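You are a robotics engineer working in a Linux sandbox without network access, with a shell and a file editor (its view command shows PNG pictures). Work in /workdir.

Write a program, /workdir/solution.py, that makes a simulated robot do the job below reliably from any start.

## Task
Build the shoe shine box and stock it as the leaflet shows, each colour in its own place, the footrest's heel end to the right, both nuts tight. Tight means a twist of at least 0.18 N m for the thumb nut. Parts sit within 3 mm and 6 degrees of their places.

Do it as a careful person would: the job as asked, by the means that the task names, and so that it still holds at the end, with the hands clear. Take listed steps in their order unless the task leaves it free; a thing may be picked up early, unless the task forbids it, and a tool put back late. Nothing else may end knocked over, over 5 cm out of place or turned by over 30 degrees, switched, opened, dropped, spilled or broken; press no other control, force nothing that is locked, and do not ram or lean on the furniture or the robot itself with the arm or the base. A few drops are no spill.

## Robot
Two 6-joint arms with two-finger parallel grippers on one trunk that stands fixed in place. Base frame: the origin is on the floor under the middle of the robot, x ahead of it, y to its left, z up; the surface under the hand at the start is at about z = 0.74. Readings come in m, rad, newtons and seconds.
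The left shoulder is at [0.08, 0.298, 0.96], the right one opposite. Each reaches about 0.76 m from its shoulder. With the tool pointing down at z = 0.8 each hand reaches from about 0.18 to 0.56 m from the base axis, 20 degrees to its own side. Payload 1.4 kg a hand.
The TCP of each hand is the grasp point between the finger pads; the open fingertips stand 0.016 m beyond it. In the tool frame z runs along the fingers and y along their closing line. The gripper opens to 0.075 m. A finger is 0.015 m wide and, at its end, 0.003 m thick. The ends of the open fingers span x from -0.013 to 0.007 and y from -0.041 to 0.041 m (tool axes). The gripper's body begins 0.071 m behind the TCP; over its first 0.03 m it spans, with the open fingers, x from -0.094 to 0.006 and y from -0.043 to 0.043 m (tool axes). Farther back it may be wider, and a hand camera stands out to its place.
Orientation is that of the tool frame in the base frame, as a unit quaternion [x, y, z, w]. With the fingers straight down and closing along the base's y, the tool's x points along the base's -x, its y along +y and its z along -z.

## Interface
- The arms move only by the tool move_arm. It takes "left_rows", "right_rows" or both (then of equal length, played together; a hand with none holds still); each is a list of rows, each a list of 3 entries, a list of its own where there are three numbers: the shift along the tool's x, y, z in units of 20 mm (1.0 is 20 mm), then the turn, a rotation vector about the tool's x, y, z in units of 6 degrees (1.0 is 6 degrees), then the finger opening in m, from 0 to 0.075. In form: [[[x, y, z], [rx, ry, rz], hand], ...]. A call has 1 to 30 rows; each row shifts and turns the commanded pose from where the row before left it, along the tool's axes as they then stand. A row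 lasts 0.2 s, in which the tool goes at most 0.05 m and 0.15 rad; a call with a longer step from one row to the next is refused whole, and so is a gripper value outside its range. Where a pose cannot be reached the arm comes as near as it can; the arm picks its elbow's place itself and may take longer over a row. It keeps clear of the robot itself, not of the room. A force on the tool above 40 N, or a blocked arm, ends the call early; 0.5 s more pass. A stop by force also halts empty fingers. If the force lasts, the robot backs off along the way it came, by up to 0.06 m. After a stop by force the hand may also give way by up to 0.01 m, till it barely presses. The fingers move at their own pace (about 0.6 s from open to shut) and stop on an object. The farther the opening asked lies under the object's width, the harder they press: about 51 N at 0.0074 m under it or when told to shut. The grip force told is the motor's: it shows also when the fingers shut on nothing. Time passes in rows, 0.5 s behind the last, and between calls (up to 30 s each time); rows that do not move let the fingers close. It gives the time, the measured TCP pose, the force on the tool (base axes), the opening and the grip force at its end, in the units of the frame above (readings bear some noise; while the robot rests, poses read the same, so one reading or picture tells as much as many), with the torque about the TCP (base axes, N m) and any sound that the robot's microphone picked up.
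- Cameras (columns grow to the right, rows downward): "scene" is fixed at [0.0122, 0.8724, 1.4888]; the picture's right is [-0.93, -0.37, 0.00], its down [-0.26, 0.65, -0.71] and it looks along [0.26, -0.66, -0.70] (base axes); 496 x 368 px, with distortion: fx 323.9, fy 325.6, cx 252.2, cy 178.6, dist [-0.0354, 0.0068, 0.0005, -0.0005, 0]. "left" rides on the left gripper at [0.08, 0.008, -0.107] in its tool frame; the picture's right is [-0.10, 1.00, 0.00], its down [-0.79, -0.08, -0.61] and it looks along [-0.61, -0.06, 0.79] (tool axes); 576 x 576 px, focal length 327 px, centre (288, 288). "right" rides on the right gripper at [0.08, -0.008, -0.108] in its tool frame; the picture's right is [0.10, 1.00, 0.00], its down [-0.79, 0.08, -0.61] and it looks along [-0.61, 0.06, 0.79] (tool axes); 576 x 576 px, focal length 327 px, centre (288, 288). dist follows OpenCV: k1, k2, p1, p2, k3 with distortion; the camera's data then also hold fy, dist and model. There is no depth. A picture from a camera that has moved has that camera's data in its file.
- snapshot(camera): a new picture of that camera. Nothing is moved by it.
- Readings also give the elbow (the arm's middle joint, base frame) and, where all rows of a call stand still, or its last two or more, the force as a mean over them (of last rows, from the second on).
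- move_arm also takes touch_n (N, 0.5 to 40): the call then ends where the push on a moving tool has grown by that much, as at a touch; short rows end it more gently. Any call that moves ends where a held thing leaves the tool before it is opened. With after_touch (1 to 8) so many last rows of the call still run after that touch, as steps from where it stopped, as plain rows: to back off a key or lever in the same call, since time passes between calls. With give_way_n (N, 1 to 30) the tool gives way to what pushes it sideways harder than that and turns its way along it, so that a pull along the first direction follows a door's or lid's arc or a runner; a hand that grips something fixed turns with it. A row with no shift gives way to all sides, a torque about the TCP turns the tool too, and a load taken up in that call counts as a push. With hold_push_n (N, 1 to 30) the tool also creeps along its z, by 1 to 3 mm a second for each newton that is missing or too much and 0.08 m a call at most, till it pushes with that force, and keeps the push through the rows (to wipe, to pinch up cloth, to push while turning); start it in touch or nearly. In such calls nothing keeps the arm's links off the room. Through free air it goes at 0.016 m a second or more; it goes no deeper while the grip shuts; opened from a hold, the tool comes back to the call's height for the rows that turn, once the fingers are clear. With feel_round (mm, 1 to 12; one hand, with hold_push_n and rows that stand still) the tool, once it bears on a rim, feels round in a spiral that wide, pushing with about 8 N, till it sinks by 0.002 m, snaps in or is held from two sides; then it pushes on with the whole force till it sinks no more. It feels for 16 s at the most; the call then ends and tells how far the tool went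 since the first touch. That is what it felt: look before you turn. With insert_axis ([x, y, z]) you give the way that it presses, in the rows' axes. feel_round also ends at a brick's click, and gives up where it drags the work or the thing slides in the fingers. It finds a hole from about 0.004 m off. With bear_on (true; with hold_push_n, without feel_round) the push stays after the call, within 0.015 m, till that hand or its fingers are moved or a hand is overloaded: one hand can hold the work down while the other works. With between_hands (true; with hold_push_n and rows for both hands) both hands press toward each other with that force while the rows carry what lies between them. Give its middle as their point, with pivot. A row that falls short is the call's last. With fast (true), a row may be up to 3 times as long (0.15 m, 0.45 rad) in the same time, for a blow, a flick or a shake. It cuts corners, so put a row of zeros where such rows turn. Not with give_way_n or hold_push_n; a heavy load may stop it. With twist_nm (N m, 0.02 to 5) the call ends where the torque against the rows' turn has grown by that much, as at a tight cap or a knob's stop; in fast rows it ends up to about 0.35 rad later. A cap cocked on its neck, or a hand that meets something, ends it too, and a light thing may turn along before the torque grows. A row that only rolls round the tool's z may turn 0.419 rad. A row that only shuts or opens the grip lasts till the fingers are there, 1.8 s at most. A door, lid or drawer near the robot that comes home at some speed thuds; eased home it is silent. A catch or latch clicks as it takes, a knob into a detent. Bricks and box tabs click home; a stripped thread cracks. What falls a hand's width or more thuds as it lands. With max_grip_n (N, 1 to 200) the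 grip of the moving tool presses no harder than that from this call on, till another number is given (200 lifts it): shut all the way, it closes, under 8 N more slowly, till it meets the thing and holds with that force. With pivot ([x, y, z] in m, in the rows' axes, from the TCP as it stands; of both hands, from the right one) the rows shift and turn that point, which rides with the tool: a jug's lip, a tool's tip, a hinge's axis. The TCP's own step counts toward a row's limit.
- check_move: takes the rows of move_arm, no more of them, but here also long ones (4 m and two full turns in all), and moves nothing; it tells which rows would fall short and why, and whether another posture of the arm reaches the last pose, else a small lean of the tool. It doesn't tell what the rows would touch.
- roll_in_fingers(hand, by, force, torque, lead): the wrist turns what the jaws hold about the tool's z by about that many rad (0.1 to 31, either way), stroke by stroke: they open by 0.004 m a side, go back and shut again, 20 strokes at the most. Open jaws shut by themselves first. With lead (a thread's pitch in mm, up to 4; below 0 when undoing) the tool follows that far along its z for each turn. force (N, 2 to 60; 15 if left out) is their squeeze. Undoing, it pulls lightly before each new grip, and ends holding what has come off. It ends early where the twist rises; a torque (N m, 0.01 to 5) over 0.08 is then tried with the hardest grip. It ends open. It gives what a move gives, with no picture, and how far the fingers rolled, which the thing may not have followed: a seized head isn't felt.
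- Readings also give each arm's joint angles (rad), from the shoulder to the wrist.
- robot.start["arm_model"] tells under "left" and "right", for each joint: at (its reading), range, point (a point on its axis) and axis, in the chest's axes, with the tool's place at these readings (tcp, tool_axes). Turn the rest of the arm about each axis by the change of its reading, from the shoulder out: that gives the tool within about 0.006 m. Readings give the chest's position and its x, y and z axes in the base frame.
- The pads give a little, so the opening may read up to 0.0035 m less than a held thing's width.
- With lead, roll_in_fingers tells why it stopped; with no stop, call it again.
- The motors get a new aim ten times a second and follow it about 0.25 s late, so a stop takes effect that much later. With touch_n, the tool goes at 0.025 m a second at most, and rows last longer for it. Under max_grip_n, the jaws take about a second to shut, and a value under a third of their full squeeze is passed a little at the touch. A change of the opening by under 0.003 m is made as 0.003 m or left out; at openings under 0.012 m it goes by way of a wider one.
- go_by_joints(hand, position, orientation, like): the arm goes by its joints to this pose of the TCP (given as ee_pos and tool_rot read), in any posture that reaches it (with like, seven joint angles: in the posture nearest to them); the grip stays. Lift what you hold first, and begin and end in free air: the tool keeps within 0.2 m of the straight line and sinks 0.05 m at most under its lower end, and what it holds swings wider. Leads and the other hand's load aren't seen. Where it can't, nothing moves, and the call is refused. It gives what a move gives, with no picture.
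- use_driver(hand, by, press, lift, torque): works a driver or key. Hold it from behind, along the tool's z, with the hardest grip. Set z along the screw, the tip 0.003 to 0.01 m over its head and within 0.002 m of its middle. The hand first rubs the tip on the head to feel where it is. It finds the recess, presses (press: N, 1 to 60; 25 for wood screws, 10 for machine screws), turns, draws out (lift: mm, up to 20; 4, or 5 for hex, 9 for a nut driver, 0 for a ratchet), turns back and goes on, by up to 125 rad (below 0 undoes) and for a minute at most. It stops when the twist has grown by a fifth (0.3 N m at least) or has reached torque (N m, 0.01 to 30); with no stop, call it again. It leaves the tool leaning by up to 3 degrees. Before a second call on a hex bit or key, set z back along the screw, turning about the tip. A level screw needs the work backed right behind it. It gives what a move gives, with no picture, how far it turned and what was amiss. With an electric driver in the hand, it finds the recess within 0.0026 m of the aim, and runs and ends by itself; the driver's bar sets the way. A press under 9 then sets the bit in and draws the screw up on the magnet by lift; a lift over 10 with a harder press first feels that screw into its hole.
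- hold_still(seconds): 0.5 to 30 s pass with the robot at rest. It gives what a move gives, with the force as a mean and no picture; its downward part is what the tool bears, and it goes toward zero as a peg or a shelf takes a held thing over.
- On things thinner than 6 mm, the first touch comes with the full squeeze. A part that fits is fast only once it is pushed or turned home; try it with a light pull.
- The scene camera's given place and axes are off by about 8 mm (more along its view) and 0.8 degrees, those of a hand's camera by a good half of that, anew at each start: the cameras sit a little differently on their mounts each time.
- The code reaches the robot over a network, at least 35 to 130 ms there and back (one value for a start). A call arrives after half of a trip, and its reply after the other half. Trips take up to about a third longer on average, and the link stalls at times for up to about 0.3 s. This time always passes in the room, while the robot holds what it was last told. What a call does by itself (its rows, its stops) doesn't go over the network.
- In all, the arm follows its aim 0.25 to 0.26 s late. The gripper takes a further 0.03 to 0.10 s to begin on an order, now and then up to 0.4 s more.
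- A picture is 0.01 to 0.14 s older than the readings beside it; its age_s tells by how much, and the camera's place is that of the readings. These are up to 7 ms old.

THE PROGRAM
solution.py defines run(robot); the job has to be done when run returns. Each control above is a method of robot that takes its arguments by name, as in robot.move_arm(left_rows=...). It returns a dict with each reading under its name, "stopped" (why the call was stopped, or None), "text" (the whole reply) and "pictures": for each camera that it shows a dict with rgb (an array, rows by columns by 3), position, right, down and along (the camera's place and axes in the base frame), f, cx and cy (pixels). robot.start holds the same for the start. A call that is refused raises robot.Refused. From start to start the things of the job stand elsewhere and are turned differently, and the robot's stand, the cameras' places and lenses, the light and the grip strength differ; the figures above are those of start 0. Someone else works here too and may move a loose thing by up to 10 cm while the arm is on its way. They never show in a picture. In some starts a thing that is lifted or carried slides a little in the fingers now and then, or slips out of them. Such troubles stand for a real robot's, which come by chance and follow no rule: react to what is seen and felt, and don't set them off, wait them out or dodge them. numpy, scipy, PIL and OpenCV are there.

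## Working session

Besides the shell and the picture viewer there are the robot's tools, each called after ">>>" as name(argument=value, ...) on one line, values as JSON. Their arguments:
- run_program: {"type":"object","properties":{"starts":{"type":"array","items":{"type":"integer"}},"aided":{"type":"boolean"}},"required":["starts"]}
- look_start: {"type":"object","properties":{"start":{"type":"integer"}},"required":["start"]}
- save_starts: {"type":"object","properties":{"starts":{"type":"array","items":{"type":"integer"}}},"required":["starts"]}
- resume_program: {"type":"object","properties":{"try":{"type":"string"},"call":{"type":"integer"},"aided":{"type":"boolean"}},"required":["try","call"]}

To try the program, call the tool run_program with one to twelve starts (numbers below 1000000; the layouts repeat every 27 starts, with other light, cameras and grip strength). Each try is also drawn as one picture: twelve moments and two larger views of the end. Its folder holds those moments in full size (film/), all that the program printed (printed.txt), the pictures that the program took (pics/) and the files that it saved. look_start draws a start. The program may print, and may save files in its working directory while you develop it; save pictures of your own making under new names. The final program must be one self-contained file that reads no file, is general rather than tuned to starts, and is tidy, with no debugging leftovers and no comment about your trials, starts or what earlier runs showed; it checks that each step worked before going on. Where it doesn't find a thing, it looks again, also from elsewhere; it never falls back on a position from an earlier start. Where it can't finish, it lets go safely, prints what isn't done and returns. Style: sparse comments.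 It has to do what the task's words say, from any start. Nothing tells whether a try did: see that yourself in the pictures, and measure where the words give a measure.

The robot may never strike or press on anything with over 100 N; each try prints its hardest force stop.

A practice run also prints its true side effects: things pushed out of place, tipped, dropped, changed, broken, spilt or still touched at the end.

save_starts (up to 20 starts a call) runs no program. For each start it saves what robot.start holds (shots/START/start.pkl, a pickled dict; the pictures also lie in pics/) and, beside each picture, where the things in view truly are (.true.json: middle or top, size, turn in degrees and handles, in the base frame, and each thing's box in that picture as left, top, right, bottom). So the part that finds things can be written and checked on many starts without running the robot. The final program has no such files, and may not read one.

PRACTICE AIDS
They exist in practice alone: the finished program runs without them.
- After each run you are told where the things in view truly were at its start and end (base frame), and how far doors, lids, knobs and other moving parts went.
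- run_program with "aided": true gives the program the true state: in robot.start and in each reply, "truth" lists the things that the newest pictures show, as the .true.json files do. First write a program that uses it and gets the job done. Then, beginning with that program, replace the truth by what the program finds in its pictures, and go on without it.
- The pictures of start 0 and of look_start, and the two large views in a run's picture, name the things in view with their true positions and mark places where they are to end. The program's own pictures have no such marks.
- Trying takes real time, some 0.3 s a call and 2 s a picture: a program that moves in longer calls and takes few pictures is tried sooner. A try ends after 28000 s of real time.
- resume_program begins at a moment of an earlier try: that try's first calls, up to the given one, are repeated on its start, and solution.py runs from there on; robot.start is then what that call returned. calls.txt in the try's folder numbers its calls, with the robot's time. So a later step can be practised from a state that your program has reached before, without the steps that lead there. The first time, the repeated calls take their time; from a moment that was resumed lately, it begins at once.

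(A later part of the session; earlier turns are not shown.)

View /workdir/tmp/a.png

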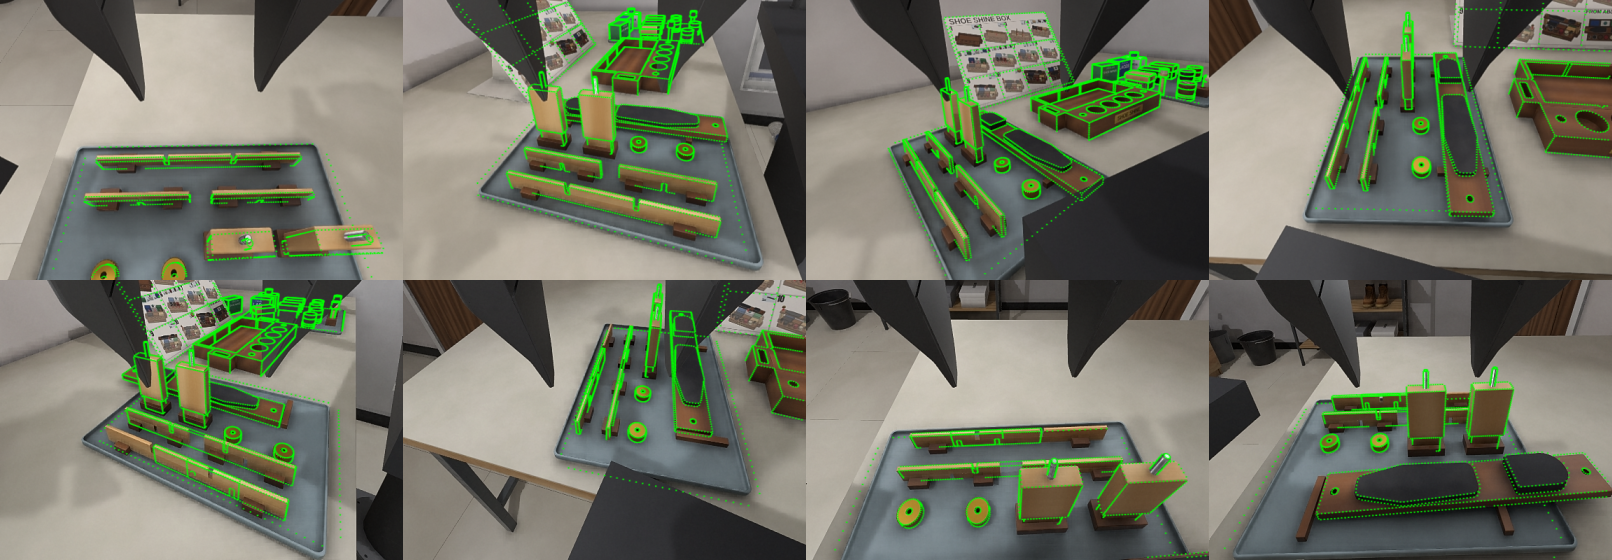

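```bash
cd /workdir && wc -l src/*.py && cat src/f_world.py
```

```text
   266 src/a_geom.py
   239 src/b_parts.py
   152 src/c_arm.py
   363 src/d_vision.py
   139 src/e_motion.py
   412 src/f_world.py
   416 src/g_plan.py
   293 src/h_job.py
   359 src/i_job.py
    11 src/z_run.py
  2650 total


# ---------------------------------------------------------------- what stands where

def spread(across, up, tilt, yaw):
    """A pose covariance from spreads in mm and degrees."""
    return np.diag([across * MM, across * MM, up * MM, tilt * DEG, tilt * DEG, yaw * DEG]) ** 2


MAP = 400, 250
DIVIDERS, LOOSE = ('long divider', 'short divider'), ('brush', 'carton', 'flask')
STOCK = LOOSE + ('jar', 'dauber')
ROUND, TILTS = 24, (-28, -14, -7, 0, 7, 14, 21, 28, 35, 42, 49, 56, 62, 67)
COLOURS = {('brush', 'black'): 'black', ('brush', 'brown'): 'chestnut', ('brush', 'natural'): 'beech',
           ('carton', 'blue'): 'blue', ('carton', 'green'): 'green',
           ('jar', 'black'): 'black', ('jar', 'brown'): 'mocha', ('jar', 'oxblood'): 'oxblood', ('jar', 'neutral'): 'cream',
           ('dauber', 'black'): 'black', ('dauber', 'natural'): 'beech'}


def along(yaw, width, places, heights, y=0):
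    """Grasps (x, y, z, yaw, width, cost) along a line of a part, the best first; in mm and degrees."""
    return [(x, y, z, yaw, width, 0.1 * (i + j) + 0.002 * width) for i, x in enumerate(places) for j, z in enumerate(heights)]


def both_ways(holds):
    return holds + [(-x, -y, z, yaw + 180, width, cost) for x, y, z, yaw, width, cost in holds]


# For each kind: its shape, its turns of symmetry, the squeeze that it bears and its grasps.
KINDS = {'box': (make_box, 1, 200, both_ways(along(0, 66, (0, 50, -50, 100, -100), (29,), -62.5)
                                             + along(0, 9, (0, 75, -75, 100, -100), (29,), 92.5)
                                             + along(90, 9, (58,), (29,), 135.5) + along(90, 9, (58,), (29,), -135.5))),
         'footrest': (make_footrest, 1, 200, both_ways(along(0, 50, (0, -30, 30, -60, 60), (3, 7)))),
         'flask': (make_flask, 2, 30, along(0, 48, (0, -12, -27), (42, 48, 54))),
         'brush': (make_brush, 2, 200, along(0, 48, (0, -12, -25), (40.5, 42.5))),
         'carton': (make_carton, 2, 10, along(0, 48, (0, -12, -27, -33), (42, 48, 54, 58))),
         'jar': (make_jar, ROUND, 200, along(0, 40, (0,), (32, 37, 41))),
         'upright': (make_upright, 2, 200, along(90, 16, (0,), (80, 92, 102)) + along(0, 50, (0,), (80, 92, 102))),
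         'nut': (make_nut, ROUND, 200, along(0, 25, (0,), (9.5, 11))),
         'long divider': (lambda: make_divider(134.5, (-44.5, 44.5), True), 2, 200, along(0, 5, (0, -20, -70), (15, 21))),
         'short divider': (lambda: make_divider(61.5, (0,), False), 2, 200, along(0, 5, (15, -28, -34), (16, 23))),
         'dauber': (make_dauber, ROUND, 200, along(0, 24, (0,), (62, 65)))}

# Where a part that has fallen over can be pinched from any side: x, z, the axis across, the width, and the fingertips' depth.
PINCHES = {'footrest': [(x, 6, 1, 50, 5) for x in (-100, -40, 40, 100)] + [(x, 6, 2, 12, 9) for x in (-142, 40, 142)],
           'flask': [(x, z, 1, 48, 7) for x in (-22, 22) for z in (15, 45)] + [(x, 31.7, 2, 63.5, -6) for x in (-27, 27)],
           'brush': [(x, 37, 1, 48, 7) for x in (-22, 0, 22)] + [(x, 24, 2, 48, -6) for x in (-22, 22)],
           'carton': [(x, z, 1, 48, 7) for x in (-22, 22) for z in (15, 45)] + [(x, 32, 2, 64, -6) for x in (-22, 22)],
           'jar': [(0, z, 1, 40, 7) for z in (9, 23, 37)],
           'upright': [(0, z, k, width, 6) for z in (42, 70, 98) for k, width in ((0, 16), (1, 50))],
           'nut': [(0, 6, 1, 25, 5)],
           'long divider': [(x, 15.2, k, width, depth) for x in (-90, -20, 20, 90) for k, width, depth in ((1, 5, 7), (2, 30.5, 1.2))],
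           'short divider': [(x, 15.2, k, width, depth) for x in (-45, -22, 22, 45) for k, width, depth in ((1, 5, 7), (2, 30.5, 1.2))],
           'dauber': [(0, 62, 1, 24, 7)] + [(0, z, 1, 12, 4) for z in (15, 35)]}
WEIGHTS = {'footrest': 1.8, 'flask': 1.4, 'upright': 0.6, 'brush': 0.5, 'jar': 0.5, 'carton': 0.4}
Grips = namedtuple('Grips', 'grasps widths costs')
TIP = 15.4 * MM


class Part(Thing):
    def __init__(self, kind, colour=None):
        make, self.folds, self.squeeze, holds = KINDS[kind]
        super().__init__(f'{colour} {kind}' if colour else kind, make(), COLOURS.get((kind, colour)))
        self.kind, self.weight, self.seat, self.last, self.tight = kind, WEIGHTS.get(kind, 0.1), None, None, False
        self.twins = np.array([flat(0, 0, 0, 2 * math.pi * k / self.folds) for k in range(self.folds)])
        rows = [(flat(0, 0, z * MM, yaw * DEG) @ tool_down(x * MM, y * MM, 0, 0, tilt) @ frame(-PAD * EZ), width * MM,
                 cost + 0.5 * (tilt / 40) ** 2 + 0.003 * abs(tilt))
                for x, y, z, yaw, width, cost in holds for tilt in TILTS]
        self.usual = Grips(*map(np.array, zip(*rows)))
        for x, z, k, width, depth in PINCHES.get(kind, ()):
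            for side, angle in itertools.product((1, -1)[:1 + (self.folds != ROUND)], range(0, 360, 15)):
                across = np.eye(3)[k] * side
                ahead = turn(across * angle * DEG) @ np.eye(3)[k - 1]
                rows.append((frame((x * MM, 0, z * MM), np.c_[cross(across, ahead), across, ahead]) @ frame((depth * MM - TIP) * EZ), width * MM, 0.8))
        self.spare = Grips(*map(np.array, zip(*rows)))

    @property
    def upright(self):
        return self.pose[2, 2] > 0.97

    @property
    def holder(self):
        return self.parent if isinstance(self.parent, Arm) else None

    def doubt(self, across, up, tilt, yaw):
        return spread(across, up, tilt, 0 if self.folds == ROUND and self.local is not None and self.upright else yaw)


def cell_of(points):
    return tuple(np.clip(np.rint((points[..., k] + at) / 0.004), 0, n - 1).astype(np.int32) for k, at, n in zip((1, 0), (0.8, 0), MAP))


def make_kit():
    return ([Part('footrest'), Part('flask')] + [Part(*key) for key in COLOURS if key[0] != 'dauber']
            + [Part(kind) for kind in ('upright', 'nut') * 2 + ('long divider',) + ('short divider',) * 2]
            + [Part('dauber', colour) for colour in ('natural', 'black')])


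class World:
    """The robot, the things around it and what the pictures tell of them."""

    CELL = 0.005

    def __init__(self, robot):
        self.robot = robot
        self.left, self.right = self.arms = [Arm(name, self) for name in ('left', 'right')]
        self.box, self.leaflet = Part('box'), Thing('leaflet', make_leaflet())
        self.trays = [Thing('parts tray', make_tray(123, PARTS_HOLDERS)), Thing('stock tray', make_tray(138.3, STOCK_HOLDERS))]
        self.parts = make_kit()
        self.things = [self.box, self.leaflet] + self.trays + self.parts
        self.belief = Belief(self.arms, self.things + [arm.hand for arm in self.arms])

    def call(self, control, **arguments):
        reply = getattr(self.robot, control)(**arguments)
        for arm in self.arms:
            arm.read(reply)
        return reply

    def other(self, arm):
        return self.right if arm is self.left else self.left

    def known(self, *but):
        return [t for t in self.things if t.local is not None and t not in but]

    @property
    def cargo(self):
        return [p for p in self.parts if p.parent is self.box]

    def put(self, thing, pose, covariance, parent=None):
        thing.parent, thing.local = parent, inv(parent.pose) @ pose if parent else pose
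        R = np.kron(np.eye(2), parent.pose[:3, :3] if parent else np.eye(3))
        self.belief.reset(thing.span, R.T @ covariance @ R)

    def loosen(self, thing, covariance):
        R = np.kron(np.eye(2), thing.parent.pose[:3, :3] if thing.parent else np.eye(3))
        self.belief.widen(thing.span, R.T @ covariance @ R)

    def picture(self, arm, strained=False):
        picture = self.robot.snapshot(camera=arm.name)['pictures'][arm.name]
        arm.q = arm.sharpened(arm.q, arm.mount[:3, 3], picture['position'], 0.4)
        self.belief.shake(arm, 2.5 if strained else 1)
        return View(arm, picture, [(shape, pose, -6 * MM) for shape, pose in self.other(arm).bodies()])

    def screens(self, thing):
        bodies = [(t.shape, t.pose, 0.25 * MM) for t in self.known(thing)]
        return lambda view: bodies + view.robot(thing is not view.arm.hand)

    def match(self, view, thing, slack=0):
        view.refresh()
        A, S = self.belief.relative(view, thing)
        return A, Match([view], thing.shape, thing.pose, S + slack, self.screens(thing))

    def track(self, view, thing, least=0.55, slack=None):
        """Fit a thing in a picture and learn from it; None where too little of it is in view."""
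        A, match = self.match(view, thing)
        if match.count < min(25, 0.15 * thing.shape.edges[:, 13].sum()):
            return None
        if slack is not None and (match.quality < least + 0.2 or match.surprise > 16):
            wider = self.match(view, thing, slack)[1]
            if wider.quality > max(least + 0.05, match.quality + 0.03 - 0.003 * match.surprise):
                self.loosen(thing, slack)
                match = wider
        log('track', view.arm.name, thing.name, f'q {match.quality:.2f} n {match.count:.0f} s {match.surprise:.0f}', match.nudge * 1e3)
        if match.quality < least or match.surprise > 45:
            return False
        keep = np.eye(6)
        if thing in self.parts:
            # The size of a small thing in the picture tells little of its distance.
            ray = np.r_[apply(thing.pose, thing.shape.middle) - view.eye, 0, 0, 0]
            ray *= norm(ray) / view.f / thing.shape.reach * (2 if thing.holder else 1)
            keep -= np.outer(match.H @ ray, ray) / (1 + ray @ match.H @ ray)
        self.belief.absorb(A, keep @ match.H, keep @ match.g)
        view.refresh()
        return True

    def touch(self, thing, base, point):
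        """Learn that the thing's underside rests on this point of the base."""
        point, size, H = apply(base.pose, point), len(self.belief.P), np.diag([0, 0, 1 / 0.0003, 0, 0, 0]) ** 2
        self.belief.absorb(thing.sway(point, size) - base.sway(point, size), H, H[2] * apply(inv(thing.pose), point)[2])

    def refit(self, view, thing, starts, S):
        """Move the thing to where it fits best near one of the starts, if that is clearly better than where it is."""
        stay = self.match(view, thing)[1]
        if stay.quality > 0.85:
            return False
        fits = [Match([view], thing.shape, T, S, self.screens(thing)) for T in starts]
        best = max([stay] + [m for m in fits if not self.collides(thing, m.pose)], key=lambda m: m.quality * m.count / (m.count + 8))
        gain = 0.12 if thing.kind in DIVIDERS else 0.07 + 0.6 / math.sqrt(best.count + 1) + 0.25 * norm(offset(best.pose, thing.pose)[3:5])
        moved = best.quality > max(0.5, stay.quality + gain) and best.count > 0.4 * stay.count
        if moved:
            log('REFIT', thing.name, f'q {stay.quality:.2f} -> {best.quality:.2f}', offset(best.pose, thing.pose) * 1e3)
            self.put(thing, best.pose, S * 0.2, thing.parent)
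        return moved

    def ground(self, xy):
        on_tray = [np.all(np.abs(apply(inv(t.pose), (*xy, TABLE))[:2]) < t.shape.hi[:2]) for t in self.trays if t.local is not None]
        return TRAY if any(on_tray) else TABLE

    def relief(self, *but):
        """The height of what stands on the table, cell by cell."""
        top = np.full(MAP, TABLE, np.float32)
        for hull in sorted((apply(t.pose, h) for t in self.known(*but) if not isinstance(t.parent, Arm) for h in t.shape.hulls),
                           key=lambda h: h[:, 2].max()):
            cv2.fillConvexPoly(top, cv2.convexHull(np.stack(cell_of(hull)[::-1], 1)), float(hull[:, 2].max()))
        return top

    def floor_plan(self, *but):
        """A function that tells how far points of the table top are from its edges and from all that stands on it."""
        free = (self.relief(*but) < TRAY + 0.003).astype(np.uint8)
        for xs, ys in (((-0.19, -2), (-2, 2)), ((-2, 2), (-0.62, -2))):
            beyond = apply(self.aisle, [(x, y, 0) for x in xs for y in ys])
            cv2.fillConvexPoly(free, cv2.convexHull(np.rint((beyond[:, :2] + (0, 0.8)) / 0.004).astype(np.int32)), 0)
        gaps = cv2.distanceTransform(free, cv2.DIST_L2, 5) * 0.004
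        return lambda points: gaps[cell_of(points)]

    def layers(self, thing, views, corner, size):
        """A function that gives, for each level, how much the views agree on the thing's colours in each cell."""
        evidence = [v.evidence(thing, self.known(thing, *self.trays)) for v in views]

        @cache
        def layer(level):
            total = sum(v.on_plane(e, shifted(corner, level * 0.004 * EZ), self.CELL, size) for v, e in zip(views, evidence))
            return np.pad(np.exp((total[..., 0] - 0.06 * len(views)) / (total[..., 1] + 0.05 * len(views))) - 0.2, 50)
        return layer

    def tumbles(self, part, views, around, reach, most):
        """Like guesses, for a part that may lie any way up on whatever stands around a point."""
        rng, top, n = np.random.default_rng(len(views)), self.relief(part), int((2.5 * reach + part.shape.reach) / self.CELL)
        corner = flat(*(around[:2] - n * self.CELL), TABLE)
        layer = self.layers(part, views, corner, (2 * n, 2 * n))
        volume = np.array([layer(k) for k in range(55)])
        skin, inside, halo = (p - part.shape.middle for p in (part.shape.skin[:70], part.shape.probes[0], part.shape.halo))

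        def mean(points):
            i, j, k = np.moveaxis(np.rint((points - corner[:3, 3]) / (self.CELL, self.CELL, 0.004)).astype(int) + (50, 50, 0), -1, 0)
            return (volume[np.clip(k, 0, 54), np.clip(j, 0, 2 * n + 99), np.clip(i, 0, 2 * n + 99)] * (k >= 0)).mean(1)

        count = 20000
        faces = np.array([about(0, a * math.pi / 2) for a in (0, 0, 1, 2, 3)] + [about(1, a * math.pi / 2) for a in (1, 3)])
        rest, lean = faces[rng.integers(7, size=count)], rng.normal(size=(count, 3)) * rng.choice([0, 0, 0.15, 0.45], (count, 1))
        lean[:, 2] = rng.uniform(-math.pi, math.pi, count)
        xy = around[:2] + rng.normal(size=(count, 2)) * reach * rng.choice([0.4, 1], (count, 1))
        for step in (0.012, 0.008, 0.005, 0.003, 0):
            T = np.tile(np.eye(4), (len(xy), 1, 1))
            T[:, :2, 3], T[:, :3, :3] = xy, about(2, lean[:, 2]) @ about(1, lean[:, 1]) @ about(0, lean[:, 0]) @ rest
            points = carried(T, skin)
            T[:, 2, 3] = (top[cell_of(points)] - points[..., 2]).max(1)
            points = carried(T, inside)
            scores = mean(points) - 0.6 * mean(carried(T, halo)) - 0.04 * np.linalg.norm(xy - around[:2], axis=1) / reach
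            scores -= 0.03 * np.minimum(np.abs(lean[:, :2]).sum(1) / 0.1, 1)
            marks = np.c_[points.mean(1), points.std(1), 0.015 * T[:, 2, 2]]
            order, kept = np.argsort(-scores)[:3000], []
            while len(order) and len(kept) < (150 if step else most):
                kept.append(order[0])
                order = order[np.linalg.norm(marks[order] - marks[order[0]], axis=1) > 0.009]
            if step:
                k = np.repeat(kept, 40)
                noise = rng.normal(size=(len(k), 5)) * step * (np.arange(len(k)) % 40 > 0)[:, None]
                noise[:, 2:4] *= rng.random((len(k), 1)) < 0.5
                xy, lean, rest = xy[k] + noise[:, :2], lean[k] + noise[:, 2:] / part.shape.reach, rest[k]
        return [(float(scores[k]), T[k] @ frame(-part.shape.middle)) for k in kept]

    def guesses(self, thing, views, rests, yaws, window, most):
        """Poses at which the pictures have the thing's colours, the likeliest first."""
        origin, x0, x1, y0, y1 = window
        corner = flat(*apply(origin, (x0, y0, 0))[:2], 0, yaw_of(origin))
        size = int((x1 - x0) / self.CELL), int((y1 - y0) / self.CELL)
        layer = self.layers(thing, views, corner, size)

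        def mean(points):
            cells = np.rint(points / (self.CELL, self.CELL, 0.004)).astype(int) + (50, 50, 0)
            return sum(layer(k)[j:j + size[1], i:i + size[0]] for i, j, k in cells) / len(cells)

        inside, beside = thing.shape.probes
        poses = [flat(0, 0, 0, yaw) @ rest for rest in rests for yaw in yaws]
        scores = np.array([mean(apply(T, inside)) - 0.8 * mean(apply(T, beside)) for T in poses])
        middles = np.array([apply(T, thing.shape.middle) for T in poses])
        corners = np.array([apply(T, inside) for T in poses]) - middles[:, None]
        found = []
        while len(found) < most and scores.max() > 0.06:
            k, j, i = np.unravel_index(scores.argmax(), scores.shape)
            found.append((float(scores[k, j, i]), corner @ shifted(poses[k], (i * self.CELL, j * self.CELL, 0))))
            apart = [np.linalg.norm(corners - corners[k] * (s, s, 1), axis=2).max(1) for s in (1, -1)[:1 + (thing.folds > 1)]]
            for n in np.flatnonzero(np.min(apart, 0) < 0.5 * thing.shape.reach):
                u, v = np.rint((middles[k, :2] - middles[n, :2]) / self.CELL).astype(int) + (i, j)
                cv2.circle(scores[n], (int(u), int(v)), int(2 + thing.shape.reach / 0.025), 0, -1)
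        return found

    def tint(self, thing, pose, views, paint=None):
        """From 0 to 1, how well the thing's surface would have its colours at this pose."""
        screens = self.screens(thing)
        found = [v.likeness(paint or thing.paint_of(p))[pixels] for v in views
                 for p, pixels in v.patches(thing.shape, pose, screens(v)) if not paint or p == 'own']
        found = np.concatenate(found + [np.zeros(3)])
        return float(found.mean())

    def best_views(self, thing, pose, views, most):
        screens, points = self.screens(thing), apply(pose, thing.shape.probes[0])
        worth = [v.sees(points, screens(v)).mean() ** 2 / norm(v.eye - pose[:3, 3]) for v in views]
        return [views[k] for k in np.argsort(worth)[::-1][:most] if worth[k] > 0.2]

    def collides(self, thing, pose):
        points = apply(pose, thing.shape.skin)
        return any(t.shape.buries(apply(inv(t.pose), points)).mean() > 0.08 for t in self.known(thing))

    def find(self, part, views, window, around=None, reach=0.0):
        """Search the pictures for a part that stands in the window or lies around a point; tells whether it was found."""
        part.parent = part.local = None
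        size, turns = norm(part.shape.hi[:2]), part.folds != ROUND
        steps = 2 * int(math.pi * size / part.folds / 0.008) + 2 if turns else 1
        rest = flat(0, 0, TRAY + (0.008 if part.kind == 'footrest' else 0.001))
        standing = self.guesses(part, views, [rest], np.arange(steps) * 2 * math.pi / part.folds / steps, window, 9)
        searches = [(standing, spread(4, 2.5, 1.2, turns * min(14, 0.4 / size)))]
        if reach:
            searches.append((self.tumbles(part, views, around, reach, 16), spread(4, 3, *[min(9, 0.3 / part.shape.reach)] * 2)))
        best = 0.28, None
        for leads, S in searches:
            bar = -1
            for score, pose in leads:
                if score < bar:
                    break
                near, M = self.best_views(part, pose, views, 4), moved_to(pose[:3, 3], apply(pose, part.shape.middle))
                match = Match(near, part.shape, pose, M @ S @ M.T, self.screens(part))
                if match.count < 15 or self.collides(part, match.pose):
                    continue
                tint = self.tint(part, match.pose, near)
                merit = min(match.quality, match.quality ** 2 / 0.6) * tint ** 0.6 * (0.8 + 0.4 * score) * match.count / (match.count + 10)
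                log('find', part.name, f'{score:.2f} q {match.quality:.2f} n {match.count:.0f} tint {tint:.2f} m {merit:.2f}', match.pose[:3, 3] * 1e3, match.pose[:3, 2], yaw_of(match.pose) / DEG)
                if merit > best[0] + 0.02 * (leads is not standing):
                    best, bar = (merit, match.pose), score * (merit + 0.15) * (leads is standing)
        if best[1] is not None:
            self.put(part, best[1], spread(1.5, 1, 1, 2 * (turns or best[1][2, 2] < 0.97)))
        return best[1] is not None

    def revisit(self, views, things):
        """Learn from earlier pictures, those that are surest of their place first."""
        now, left = [(arm.q, arm.slack) for arm in self.arms], list(views)

        def recall(view):
            view.arm.q, view.arm.slack = view.q, view.slack
            self.belief.shake(view.arm)
            view.refresh()
            seen = view.sees(apply(self.box.pose, self.box.shape.skin), view.robot()).mean()
            return seen / math.sqrt(np.trace(self.belief.relative(view, self.box)[1][:3, :3]))

        while left:
            view = max(left, key=recall)
            left.remove(view)
            recall(view)
            view.fitted = any([self.track(view, thing, 0.5) for thing in things(view)])
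        for arm, (q, slack) in zip(self.arms, now):
            arm.q, arm.slack = q, slack
            self.belief.shake(arm)

    def find_box(self, views):
        best = 70, self.box.local
        leads = [(score, pose, view) for view in views for score, pose in
                 self.guesses(self.box, [view], [flat(0, 0, TABLE)], np.arange(30) * 6 * DEG, (np.eye(4), 0.2, 0.8, -0.4, 0.4), 1)]
        for _, pose, view in sorted(leads, key=lambda lead: -lead[0]):
            for yaw in (0, math.pi):
                self.box.local = pose @ flat(0, 0, 0, yaw)
                match = Match([view], self.box.shape, self.box.pose, spread(12, 14, 3, 5), self.screens(self.box))
                merit = match.count * (match.quality - 0.6)
                log('box', view.arm.name, f'q {match.quality:.2f} n {match.count:.0f}', match.pose[:3, 3] * 1e3, yaw_of(match.pose) / DEG)
                if merit > best[0]:
                    best = merit, flat(*match.pose[:2, 3], TABLE, yaw_of(match.pose))
            if best[0] > 170:
                break
        self.box.local = best[1]
        if best[0] > 70:
            self.put(self.box, best[1], spread(25, 0, 0, 5))
        return best[0] > 70

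    def find_fixtures(self, views):
        """Find the trays and the leaflet, and calibrate the arms on them and on the box."""
        self.revisit(views, lambda v: [v.arm.hand, self.box])
        y = self.box.pose[1, 3]
        for tray, side in zip(self.trays, (1, -1)):
            window = (np.eye(4), 0.15, 0.75, *sorted((y + side * 0.15, y + side * 0.55)))
            trials = []
            for _, pose in self.guesses(tray, views, [flat(0, 0, TABLE)], np.arange(-30, 31, 3) * DEG, window, 3):
                trials.append(Match(self.best_views(tray, pose, views, 3), tray.shape, pose, spread(9, 1, 0.2, 2), self.screens(tray)))
                log('tray', f'q {trials[-1].quality:.2f} n {trials[-1].count:.0f}', trials[-1].pose[:3, 3] * 1e3, yaw_of(trials[-1].pose) / DEG)
            best = max(trials, key=lambda m: m.quality, default=None)
            if best is None or best.quality < 0.3:
                return False
            self.put(tray, flat(*best.pose[:2, 3], TABLE, yaw_of(best.pose)), spread(5, 0.3, 0, 1))
        for arm in self.arms:
            self.belief.reset(arm.span, np.diag(0.4 * arm.SPREAD) ** 2)
        self.put(self.box, self.box.pose, spread(6, 0, 0, 1))
        self.revisit(views, lambda v: [v.arm.hand, self.box] + self.trays)
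        behind = self.aisle @ flat(0.225, 0, 0)
        match = Match(self.best_views(self.box, self.box.pose, views, 6), self.leaflet.shape, behind, spread(25, 1, 0.5, 4),
                      self.screens(self.leaflet))
        log('leaflet', f'q {match.quality:.2f} n {match.count:.0f}', (inv(self.aisle) @ match.pose)[:3, 3] * 1e3, match.nudge[3:] / DEG)
        self.put(self.leaflet, match.pose if match.quality > 0.4 else behind, spread(3, 1, 0.5, 1))
        return True

    @property
    def aisle(self):
        """The middle of the free strip between the trays, with x along it."""
        ends = [apply(t.pose, (0, -side * t.shape.hi[1], 0)) for t, side in zip(self.trays, (1, -1))]
        return flat(*np.mean(ends, 0)[:2], TABLE, np.mean([yaw_of(t.pose) for t in self.trays]))

    def tell_colours(self, kind, views):
        """Give each found part of a kind the colour that suits the whole set best."""
        parts = [p for p in self.parts if p.kind == kind and p.local is not None and p.parent is None]
        labels = [(p.name, p.colour) for p in parts]
        fit = np.log([[0.02 + self.tint(p, p.pose, views, colour) for _, colour in labels] for p in parts])
        log('colours', kind, np.exp(fit).round(2).tolist())
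        for part, k in zip(parts, max(itertools.permutations(range(len(parts))), key=lambda o: fit[np.arange(len(o)), o].sum())):
            part.name, part.colour = labels[k]
```

```bash
cd /workdir && cat src/h_job.py
```

```text
# ---------------------------------------------------------------- handling

def patch(pose, x0, x1, y0, y1, step=0.05):
    return apply(pose, np.array([(x, y, 0.03) for x in np.arange(x0, x1 + 0.001, step) for y in np.arange(y0, y1 + 0.001, step)]))


class Handler(Planner):
    def go(self, arm, path, pace, **options):
        stopped = arm.glide(path, pace, **options)
        if stopped:
            raise Trouble(f'the {arm.name} arm was stopped: {stopped}')

    def travel(self, arm, angles, opening=None, wary=()):
        self.go(arm, self.route(arm, angles, max(arm.gap, opening or 0), wary), 0.034, opening=opening)

    def slide(self, arm, *poses, pace=0.02, **options):
        self.go(arm, arm.line(*poses), pace, **options)

    def rise(self, arm, height):
        self.slide(arm, arm.tool_at(self.lifted(arm, arm.angles, height)), pace=0.025)

    def park(self, arm):
        home = arm.solve(tool_down(0.25, 0.44 * arm.side, 1.02, 20 * arm.side, 8))[0]
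        if np.abs(home - arm.angles).max() > 0.1:
            self.travel(arm, home)

    def overlook(self, arm, points, views, count, near=0.33):
        self.park(self.other(arm))
        for _ in range(count):
            self.travel(arm, self.lookout(arm, points, views, near), None if arm.held else OPEN)
            views.append(self.picture(arm))
            for thing in [self.box] + self.trays if self.surveyed else ():
                self.track(views[-1], thing)

    def survey(self):
        views = []
        for arm in self.arms:
            arm.anchor()
            self.belief.reset(arm.hand.span, spread(0.2, 0.2, 0.05, 0.05))
        for _ in range(3):
            for arm in self.arms:
                own = [v for v in views if v.arm is arm]
                self.overlook(arm, patch(flat(0, 0.1 * arm.side, TABLE), 0.3, 0.65, -0.3, 0.3), own, 4, 0.5)
                arm.white = table_colour(own)
                views += own[-4:]
            if self.find_box(views) and self.find_fixtures(views):
                break
        else:
            raise Trouble('the box and the trays were not found')
        for arm, tray in zip(self.arms[::-1], self.trays[::-1]):
            self.overlook(arm, patch(tray.pose, -0.2, 0.3, -0.15, 0.15), views, 4)
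        self.revisit(views, lambda v: [self.box] + self.trays)
        for _ in range(3):
            self.find_parts(views)
            for arm in self.arms if any(p.local is None for p in self.parts) else ():
                self.overlook(arm, patch(self.aisle, -0.15, 0.35, *sorted((0, 0.6 * arm.side))), views, 3)
        self.surveyed = True
        return views

    def find_parts(self, views):
        missing = [p for p in self.parts if p.local is None]
        for part in missing * 2:
            if part.local is None:
                self.find(part, views, (self.aisle, -0.19, 0.42, -0.65, 0.65))
        for kind in {'brush', 'jar'} & {p.kind for p in missing}:
            self.tell_colours(kind, views)

    def lose(self, part):
        part.last, part.seat = apply(part.pose, part.shape.middle), None
        if part.holder:
            part.holder.held = None
        part.parent = part.local = None

    def seek(self, part):
        """Look for a part around where it last was, farther and farther out."""
        around, views = self.aisle[:3, 3] if part.last is None else part.last, []
        arms = sorted(self.arms, key=lambda arm: norm(around - arm.stand[:3, 3]))
        for reach, count in ((0.05, 1), (0.09, 2), (0.2, 2), (0.3, 2)):
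            for arm in arms[:count]:
                self.overlook(arm, patch(flat(*around[:2], TABLE), *(-1.6 * reach, 1.6 * reach) * 2, 0.4 * reach), views, 4 - count // 2, 0.24)
            found = self.find(part, views, (frame(around), *(-0.07 - 2 * reach, 0.07 + 2 * reach) * 2), around, reach)
            save(f'seek{CALLS[0]}', (self, views, part))
            if found:
                return
        raise Lost(f'the {part.name} was not found')

    def seek_box(self):
        views = []
        for arm in self.arms * 2:
            self.overlook(arm, patch(self.box.pose, -0.2, 0.2, -0.15, 0.15), views, 2, 0.4)
            if self.track(views[-1], self.box, 0.65, spread(4, 0, 0, 2)) or (self.find_box(views) and self.track(views[-1], self.box)):
                return
        raise Lost('the box was not found')

    def approach(self, arm, part, tool, opening):
        """Go above the tool's pose and look at the part from there; tells how far above."""
        self.park(self.other(arm))
        top = apply(part.pose, part.shape.skin)[:, 2].max()
        hover = max(0.04, top - tool[2, 3] + 0.035)
        zone = make_zone(round(100 + part.shape.reach / MM), round((top - TABLE) / MM - 10)), flat(*part.pose[:2, 3], TABLE)
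        self.travel(arm, self.lifted(arm, arm.solve(tool)[0], hover), opening, [zone])
        view = self.picture(arm)
        for thing in self.trays + [self.box] * (part is not self.box):
            self.track(view, thing)
        if not self.track(view, part, 0.5, part.doubt(6, 1, 1 if part.upright else 4, 5)):
            self.seek_box() if part is self.box else self.lose(part)
            raise Trouble(f'the {part.name} is not where it was')
        return hover

    def push(self, part, arm, tools, poses):
        hover = self.approach(arm, part, tools[0], 0)
        moved = flat(*part.pose[:2, 3], 0, offset(part.pose, poses[0])[5]) @ flat(*-poses[0, :2, 3], 0)
        self.slide(arm, raised(moved @ tools[0], 0.6 * hover), moved @ tools[0])
        log('at push', offset(arm.pose, moved @ tools[0]) * 1e3, part.pose[:3, 3] * 1e3, yaw_of(part.pose) / DEG)
        self.slide(arm, *moved @ tools[1:], moved @ tools[-2], pace=0.008, learn=False)
        self.put(part, moved @ poses[-1], part.doubt(5, 0.5, 0.5, 6))
        self.rise(arm, hover)
        self.see_landed(self.picture(arm), part, moved @ poses)
        log('pushed', part.local is not None and offset(part.pose, moved @ poses[-1]) * 1e3)

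    def grasp(self, arm, part, grasp, width, skew=(0, 0)):
        opening = opening_for(width, PICK_GAP, skew)
        hover = self.approach(arm, part, skewed(part.pose @ grasp, *skew), opening)
        tool = skewed(part.pose @ grasp, *skew)
        shallow = apply(tool, TIP * EZ)[2] - self.ground(tool[:2, 3]) < 0.002 and part.kind != 'nut'
        self.slide(arm, raised(tool, 0.6 * hover), raised(tool, -0.002 * shallow))
        miss = offset(arm.pose, tool)
        log('at grasp', part.name, miss * 1e3)
        if 0.003 < norm(miss[:3]) < 0.008 or (part.kind == 'nut' and norm(miss[:3]) > 0.002):
            self.slide(arm, raised(tool, 0.006), tool, pace=0.008)
            log('again', offset(arm.pose, tool) * 1e3)
        if norm(offset(arm.pose, tool)[:3]) < 0.008:
            arm.grip(0, max_grip_n=part.squeeze)
        log('gripped', arm.gap * 1e3, arm.squeeze, offset(arm.pose, tool) * 1e3)
        if arm.opening or not -min(0.005, width / 2) < arm.gap - width < 0.005:
            arm.anchor()
            arm.grip(opening)
            self.rise(arm, hover)
            self.seek_box() if part is self.box else self.lose(part)
            raise Trouble(f'the {part.name} was missed')

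    def move_box(self):
        """Slide the box to where both arms reach it."""
        goal, (grasps, widths, _) = self.box_berth(), self.box.usual
        d = offset(goal, self.box.pose)
        log('box off', d * 1e3)
        if norm(d[:3]) < 0.012 and abs(d[5]) < 4 * DEG:
            self.berth = self.box.pose
            return True
        path, free = self.box_path(goal, self.floor_plan(self.box, *self.cargo))
        arm, k, count = self.box_grip(path)
        log('path', len(path), free * 1e3, arm.name, k // 14, k % 14, count)
        self.grasp(arm, self.box, grasps[k], widths[k])
        if norm(offset(path[0], self.box.pose)[:3]) < 0.015:
            hold = inv(self.box.pose) @ arm.pose
            stopped = arm.glide(arm.solve(path[1:count] @ hold)[0], 0.016, learn=False)
            aim = end = path[count - 1] @ hold
            for _ in range(3):
                d = offset(end, arm.pose) * (1, 1, 0, 0, 0, 1)
                log('dragged', offset(end, arm.pose) * 1e3, arm.force)
                if stopped or norm(d[:3]) > 0.04 or (norm(d[:3]) < 0.004 and abs(d[5]) < 1.5 * DEG):
                    break
                aim = nudged(aim, d)
                stopped = arm.glide(arm.line(aim), 0.016, learn=False)
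            arm.anchor()
            pose = arm.pose @ inv(hold)
            self.put(self.box, flat(*pose[:2, 3], TABLE, yaw_of(pose)), spread(6, 0, 0, 3))
        arm.grip(widths[k] + PICK_GAP)
        self.rise(arm, 0.07)
        if not self.track(self.picture(arm), self.box, slack=spread(15, 0, 0, 8)):
            self.seek_box()

    def take_hold(self, arm, part, grasp, scale):
        slip = offset(inv(arm.pose) @ part.pose @ grasp, np.eye(4)) * (1, 0, 1, 0, 1, 0)
        self.put(part, arm.pose @ nudged(np.eye(4), slip) @ inv(grasp), np.zeros((6, 6)), arm)
        arm.held, part.seat = part, None
        self.loosen_in_hand(part, scale)

    def pick(self, part, leg):
        self.grasp(leg.arm, part, leg.grasp, leg.width, leg.skew)
        self.take_hold(leg.arm, part, leg.grasp, 2 if any(leg.skew) or not part.upright else 1)
        self.rise(leg.arm, 0.04)
        self.follow(self.picture(leg.arm), part)
        log('in hand', offset(part.local @ leg.grasp, np.eye(4)) * 1e3)

    def loosen_in_hand(self, part, scale):
        M = moved_to(part.local[:3, 3], PAD * EZ)
        self.belief.widen(part.span, M @ np.diag([1.2 * MM, 0.3 * MM, 1.2 * MM, 0.4 * DEG, 1.5 * DEG, 0.5 * DEG]) ** 2 @ M.T * scale ** 2)

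    def follow(self, view, part):
        """Fit a held part, which may have slid or swung in the fingers."""
        arm = part.holder
        if arm.gap < 0.002:
            raise Trouble(f'the {part.name} slipped out')
        pads, across = apply(arm.pose, PAD * EZ), arm.pose[:3, 1]
        down = across * across[2] - EZ
        starts = [frame(pads + down * sink, turn(across * swing * DEG)) @ frame(-pads) @ part.pose
                  for sink in (0, 0.009, 0.018, 0.027) for swing in (-24, -12, 0, 12, 24)]
        M = moved_to(part.pose[:3, 3], pads) @ np.kron(np.eye(2), arm.pose[:3, :3])
        self.refit(view, part, starts, M @ np.diag([3.5 * MM, 0.4 * MM, 3.5 * MM, 1 * DEG, 4 * DEG, 1 * DEG]) ** 2 @ M.T)
        if self.track(view, part, 0.4) is False and view.arm is arm:
            raise Trouble(f'the {part.name} has shifted in the fingers')

    def observe(self, arm, mates=(), strained=False):
        view = self.picture(arm, strained)
        seen = self.track(view, self.box, 0.45, spread(2, 0, 0, 1))
        for thing in self.trays + list(mates):
            self.track(view, thing)
        self.follow(view, arm.held)
        return seen

    def side_view(self, arm, part, face):
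        self.travel(arm, self.lookout(arm, apply(part.pose, part.shape.skin[:30]), [], 0.16, face), OPEN)
        return self.picture(arm)

    def look_across(self, part, mates):
        """Let the other hand's camera tell what the holder's hardly can: how far off the part is, and how it is tilted."""
        arm = self.other(part.holder)
        with suppress(Trouble):
            view = self.side_view(arm, part, part.holder.pose[:3, 1])
            if self.track(view, self.box, 0.45):
                for thing in mates:
                    self.track(view, thing)
                self.follow(view, part)
        self.park(arm)

    def see_landed(self, view, part, landings):
        """See whether the part stayed where it was let go, or sank to one of the landings."""
        for thing in [self.box] + self.trays:
            self.track(view, thing)
        self.refit(view, part, landings, part.doubt(1, 1, 1, 1))
        if self.track(view, part, 0.5, part.doubt(3, 3, 2, 3)) is False:
            self.lose(part)

    def release(self, part, base, landings):
        arm, drop = part.holder, landings[0][2, 3] - part.pose[2, 3]
        down = abs(drop) < 0.0045
        self.put(part, raised(part.pose, drop * down), part.doubt(1.5, 0.6 if down else 1.5, 1.5, 1.5), base)
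        arm.held, bodies, width = None, self.obstacles(arm, part), arm.gap
        gaps = [g for g in (0.02, 0.014, 0.01) if self.clearance(arm, arm.angles[None], bodies, min(width + g, OPEN))[0] > 0.0012]
        arm.grip(width + (gaps + [FREE_GAP])[0])
        self.rise(arm, max(0.035, apply(part.pose, part.shape.skin)[:, 2].max() - arm.pose[2, 3] + 0.03))
        self.see_landed(self.picture(arm), part, landings)
        if part.kind in DIVIDERS and part.parent is self.box:
            self.loosen(part, spread(0.3, 1, 0.5, 0))
            self.see_landed(self.side_view(arm, part, part.pose[:3, 1]), part, landings)

    def put_down(self, part, spot):
        arm = part.holder
        self.travel(arm, self.lifted(arm, arm.solve(raised(spot, 0.005) @ inv(part.local))[0], 0.028))
        try:
            self.observe(arm)
        except Trouble:
            if arm.gap < 0.002:
                raise
        self.slide(arm, raised(spot, 0.008) @ inv(part.local), raised(spot, -0.003) @ inv(part.local), pace=0.008)
        arm.anchor()
        self.release(part, None, [spot])

    def hand_over(self, part, leg):
        giver, (_, taker, grasp, width) = leg.arm, leg.taker[:4]
        self.travel(giver, giver.solve(leg.spot @ leg.grasp)[0])
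        self.follow(self.picture(giver), part)
        self.travel(taker, taker.solve(part.pose @ grasp @ frame(-0.04 * EZ))[0], width + PICK_GAP)
        if self.track(self.picture(taker), part, 0.45, part.doubt(3, 3, 2, 2)) is False or giver.gap < 0.002:
            raise Trouble(f'the {part.name} is not where it should be held')
        self.slide(taker, part.pose @ grasp @ frame(-0.025 * EZ), part.pose @ grasp, pace=0.012)
        log('taking', offset(taker.pose, part.pose @ grasp) * 1e3)
        taker.grip(0, max_grip_n=part.squeeze)
        log('taken', taker.gap * 1e3, giver.gap * 1e3)
        if not -min(0.005, width / 2) < taker.gap - width < 0.005:
            taker.grip(width + PICK_GAP)
            self.slide(taker, taker.pose @ frame(-0.04 * EZ))
            raise Trouble(f'the {part.name} was missed')
        self.take_hold(taker, part, grasp, 2.5)
        giver.held = None
        giver.grip(giver.gap + 0.008)
        self.slide(giver, giver.pose @ frame(-0.04 * EZ), pace=0.012)
        self.park(giver)
        self.follow(self.picture(taker), part)

    def regain(self):
        """After trouble: stop pushing, see what is still held and get clear."""
        for arm in self.arms:
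            arm.anchor()
            if arm.held and arm.gap < 0.002:
                self.lose(arm.held)
            if not arm.held and not arm.opening:
                arm.grip(arm.gap + PICK_GAP)
            if self.clearance(arm, arm.angles[None], self.obstacles(arm))[0] < 0.012:
                arm.glide(arm.line(arm.tool_at(self.lifted(arm, arm.angles, 0.045))), 0.015)
```

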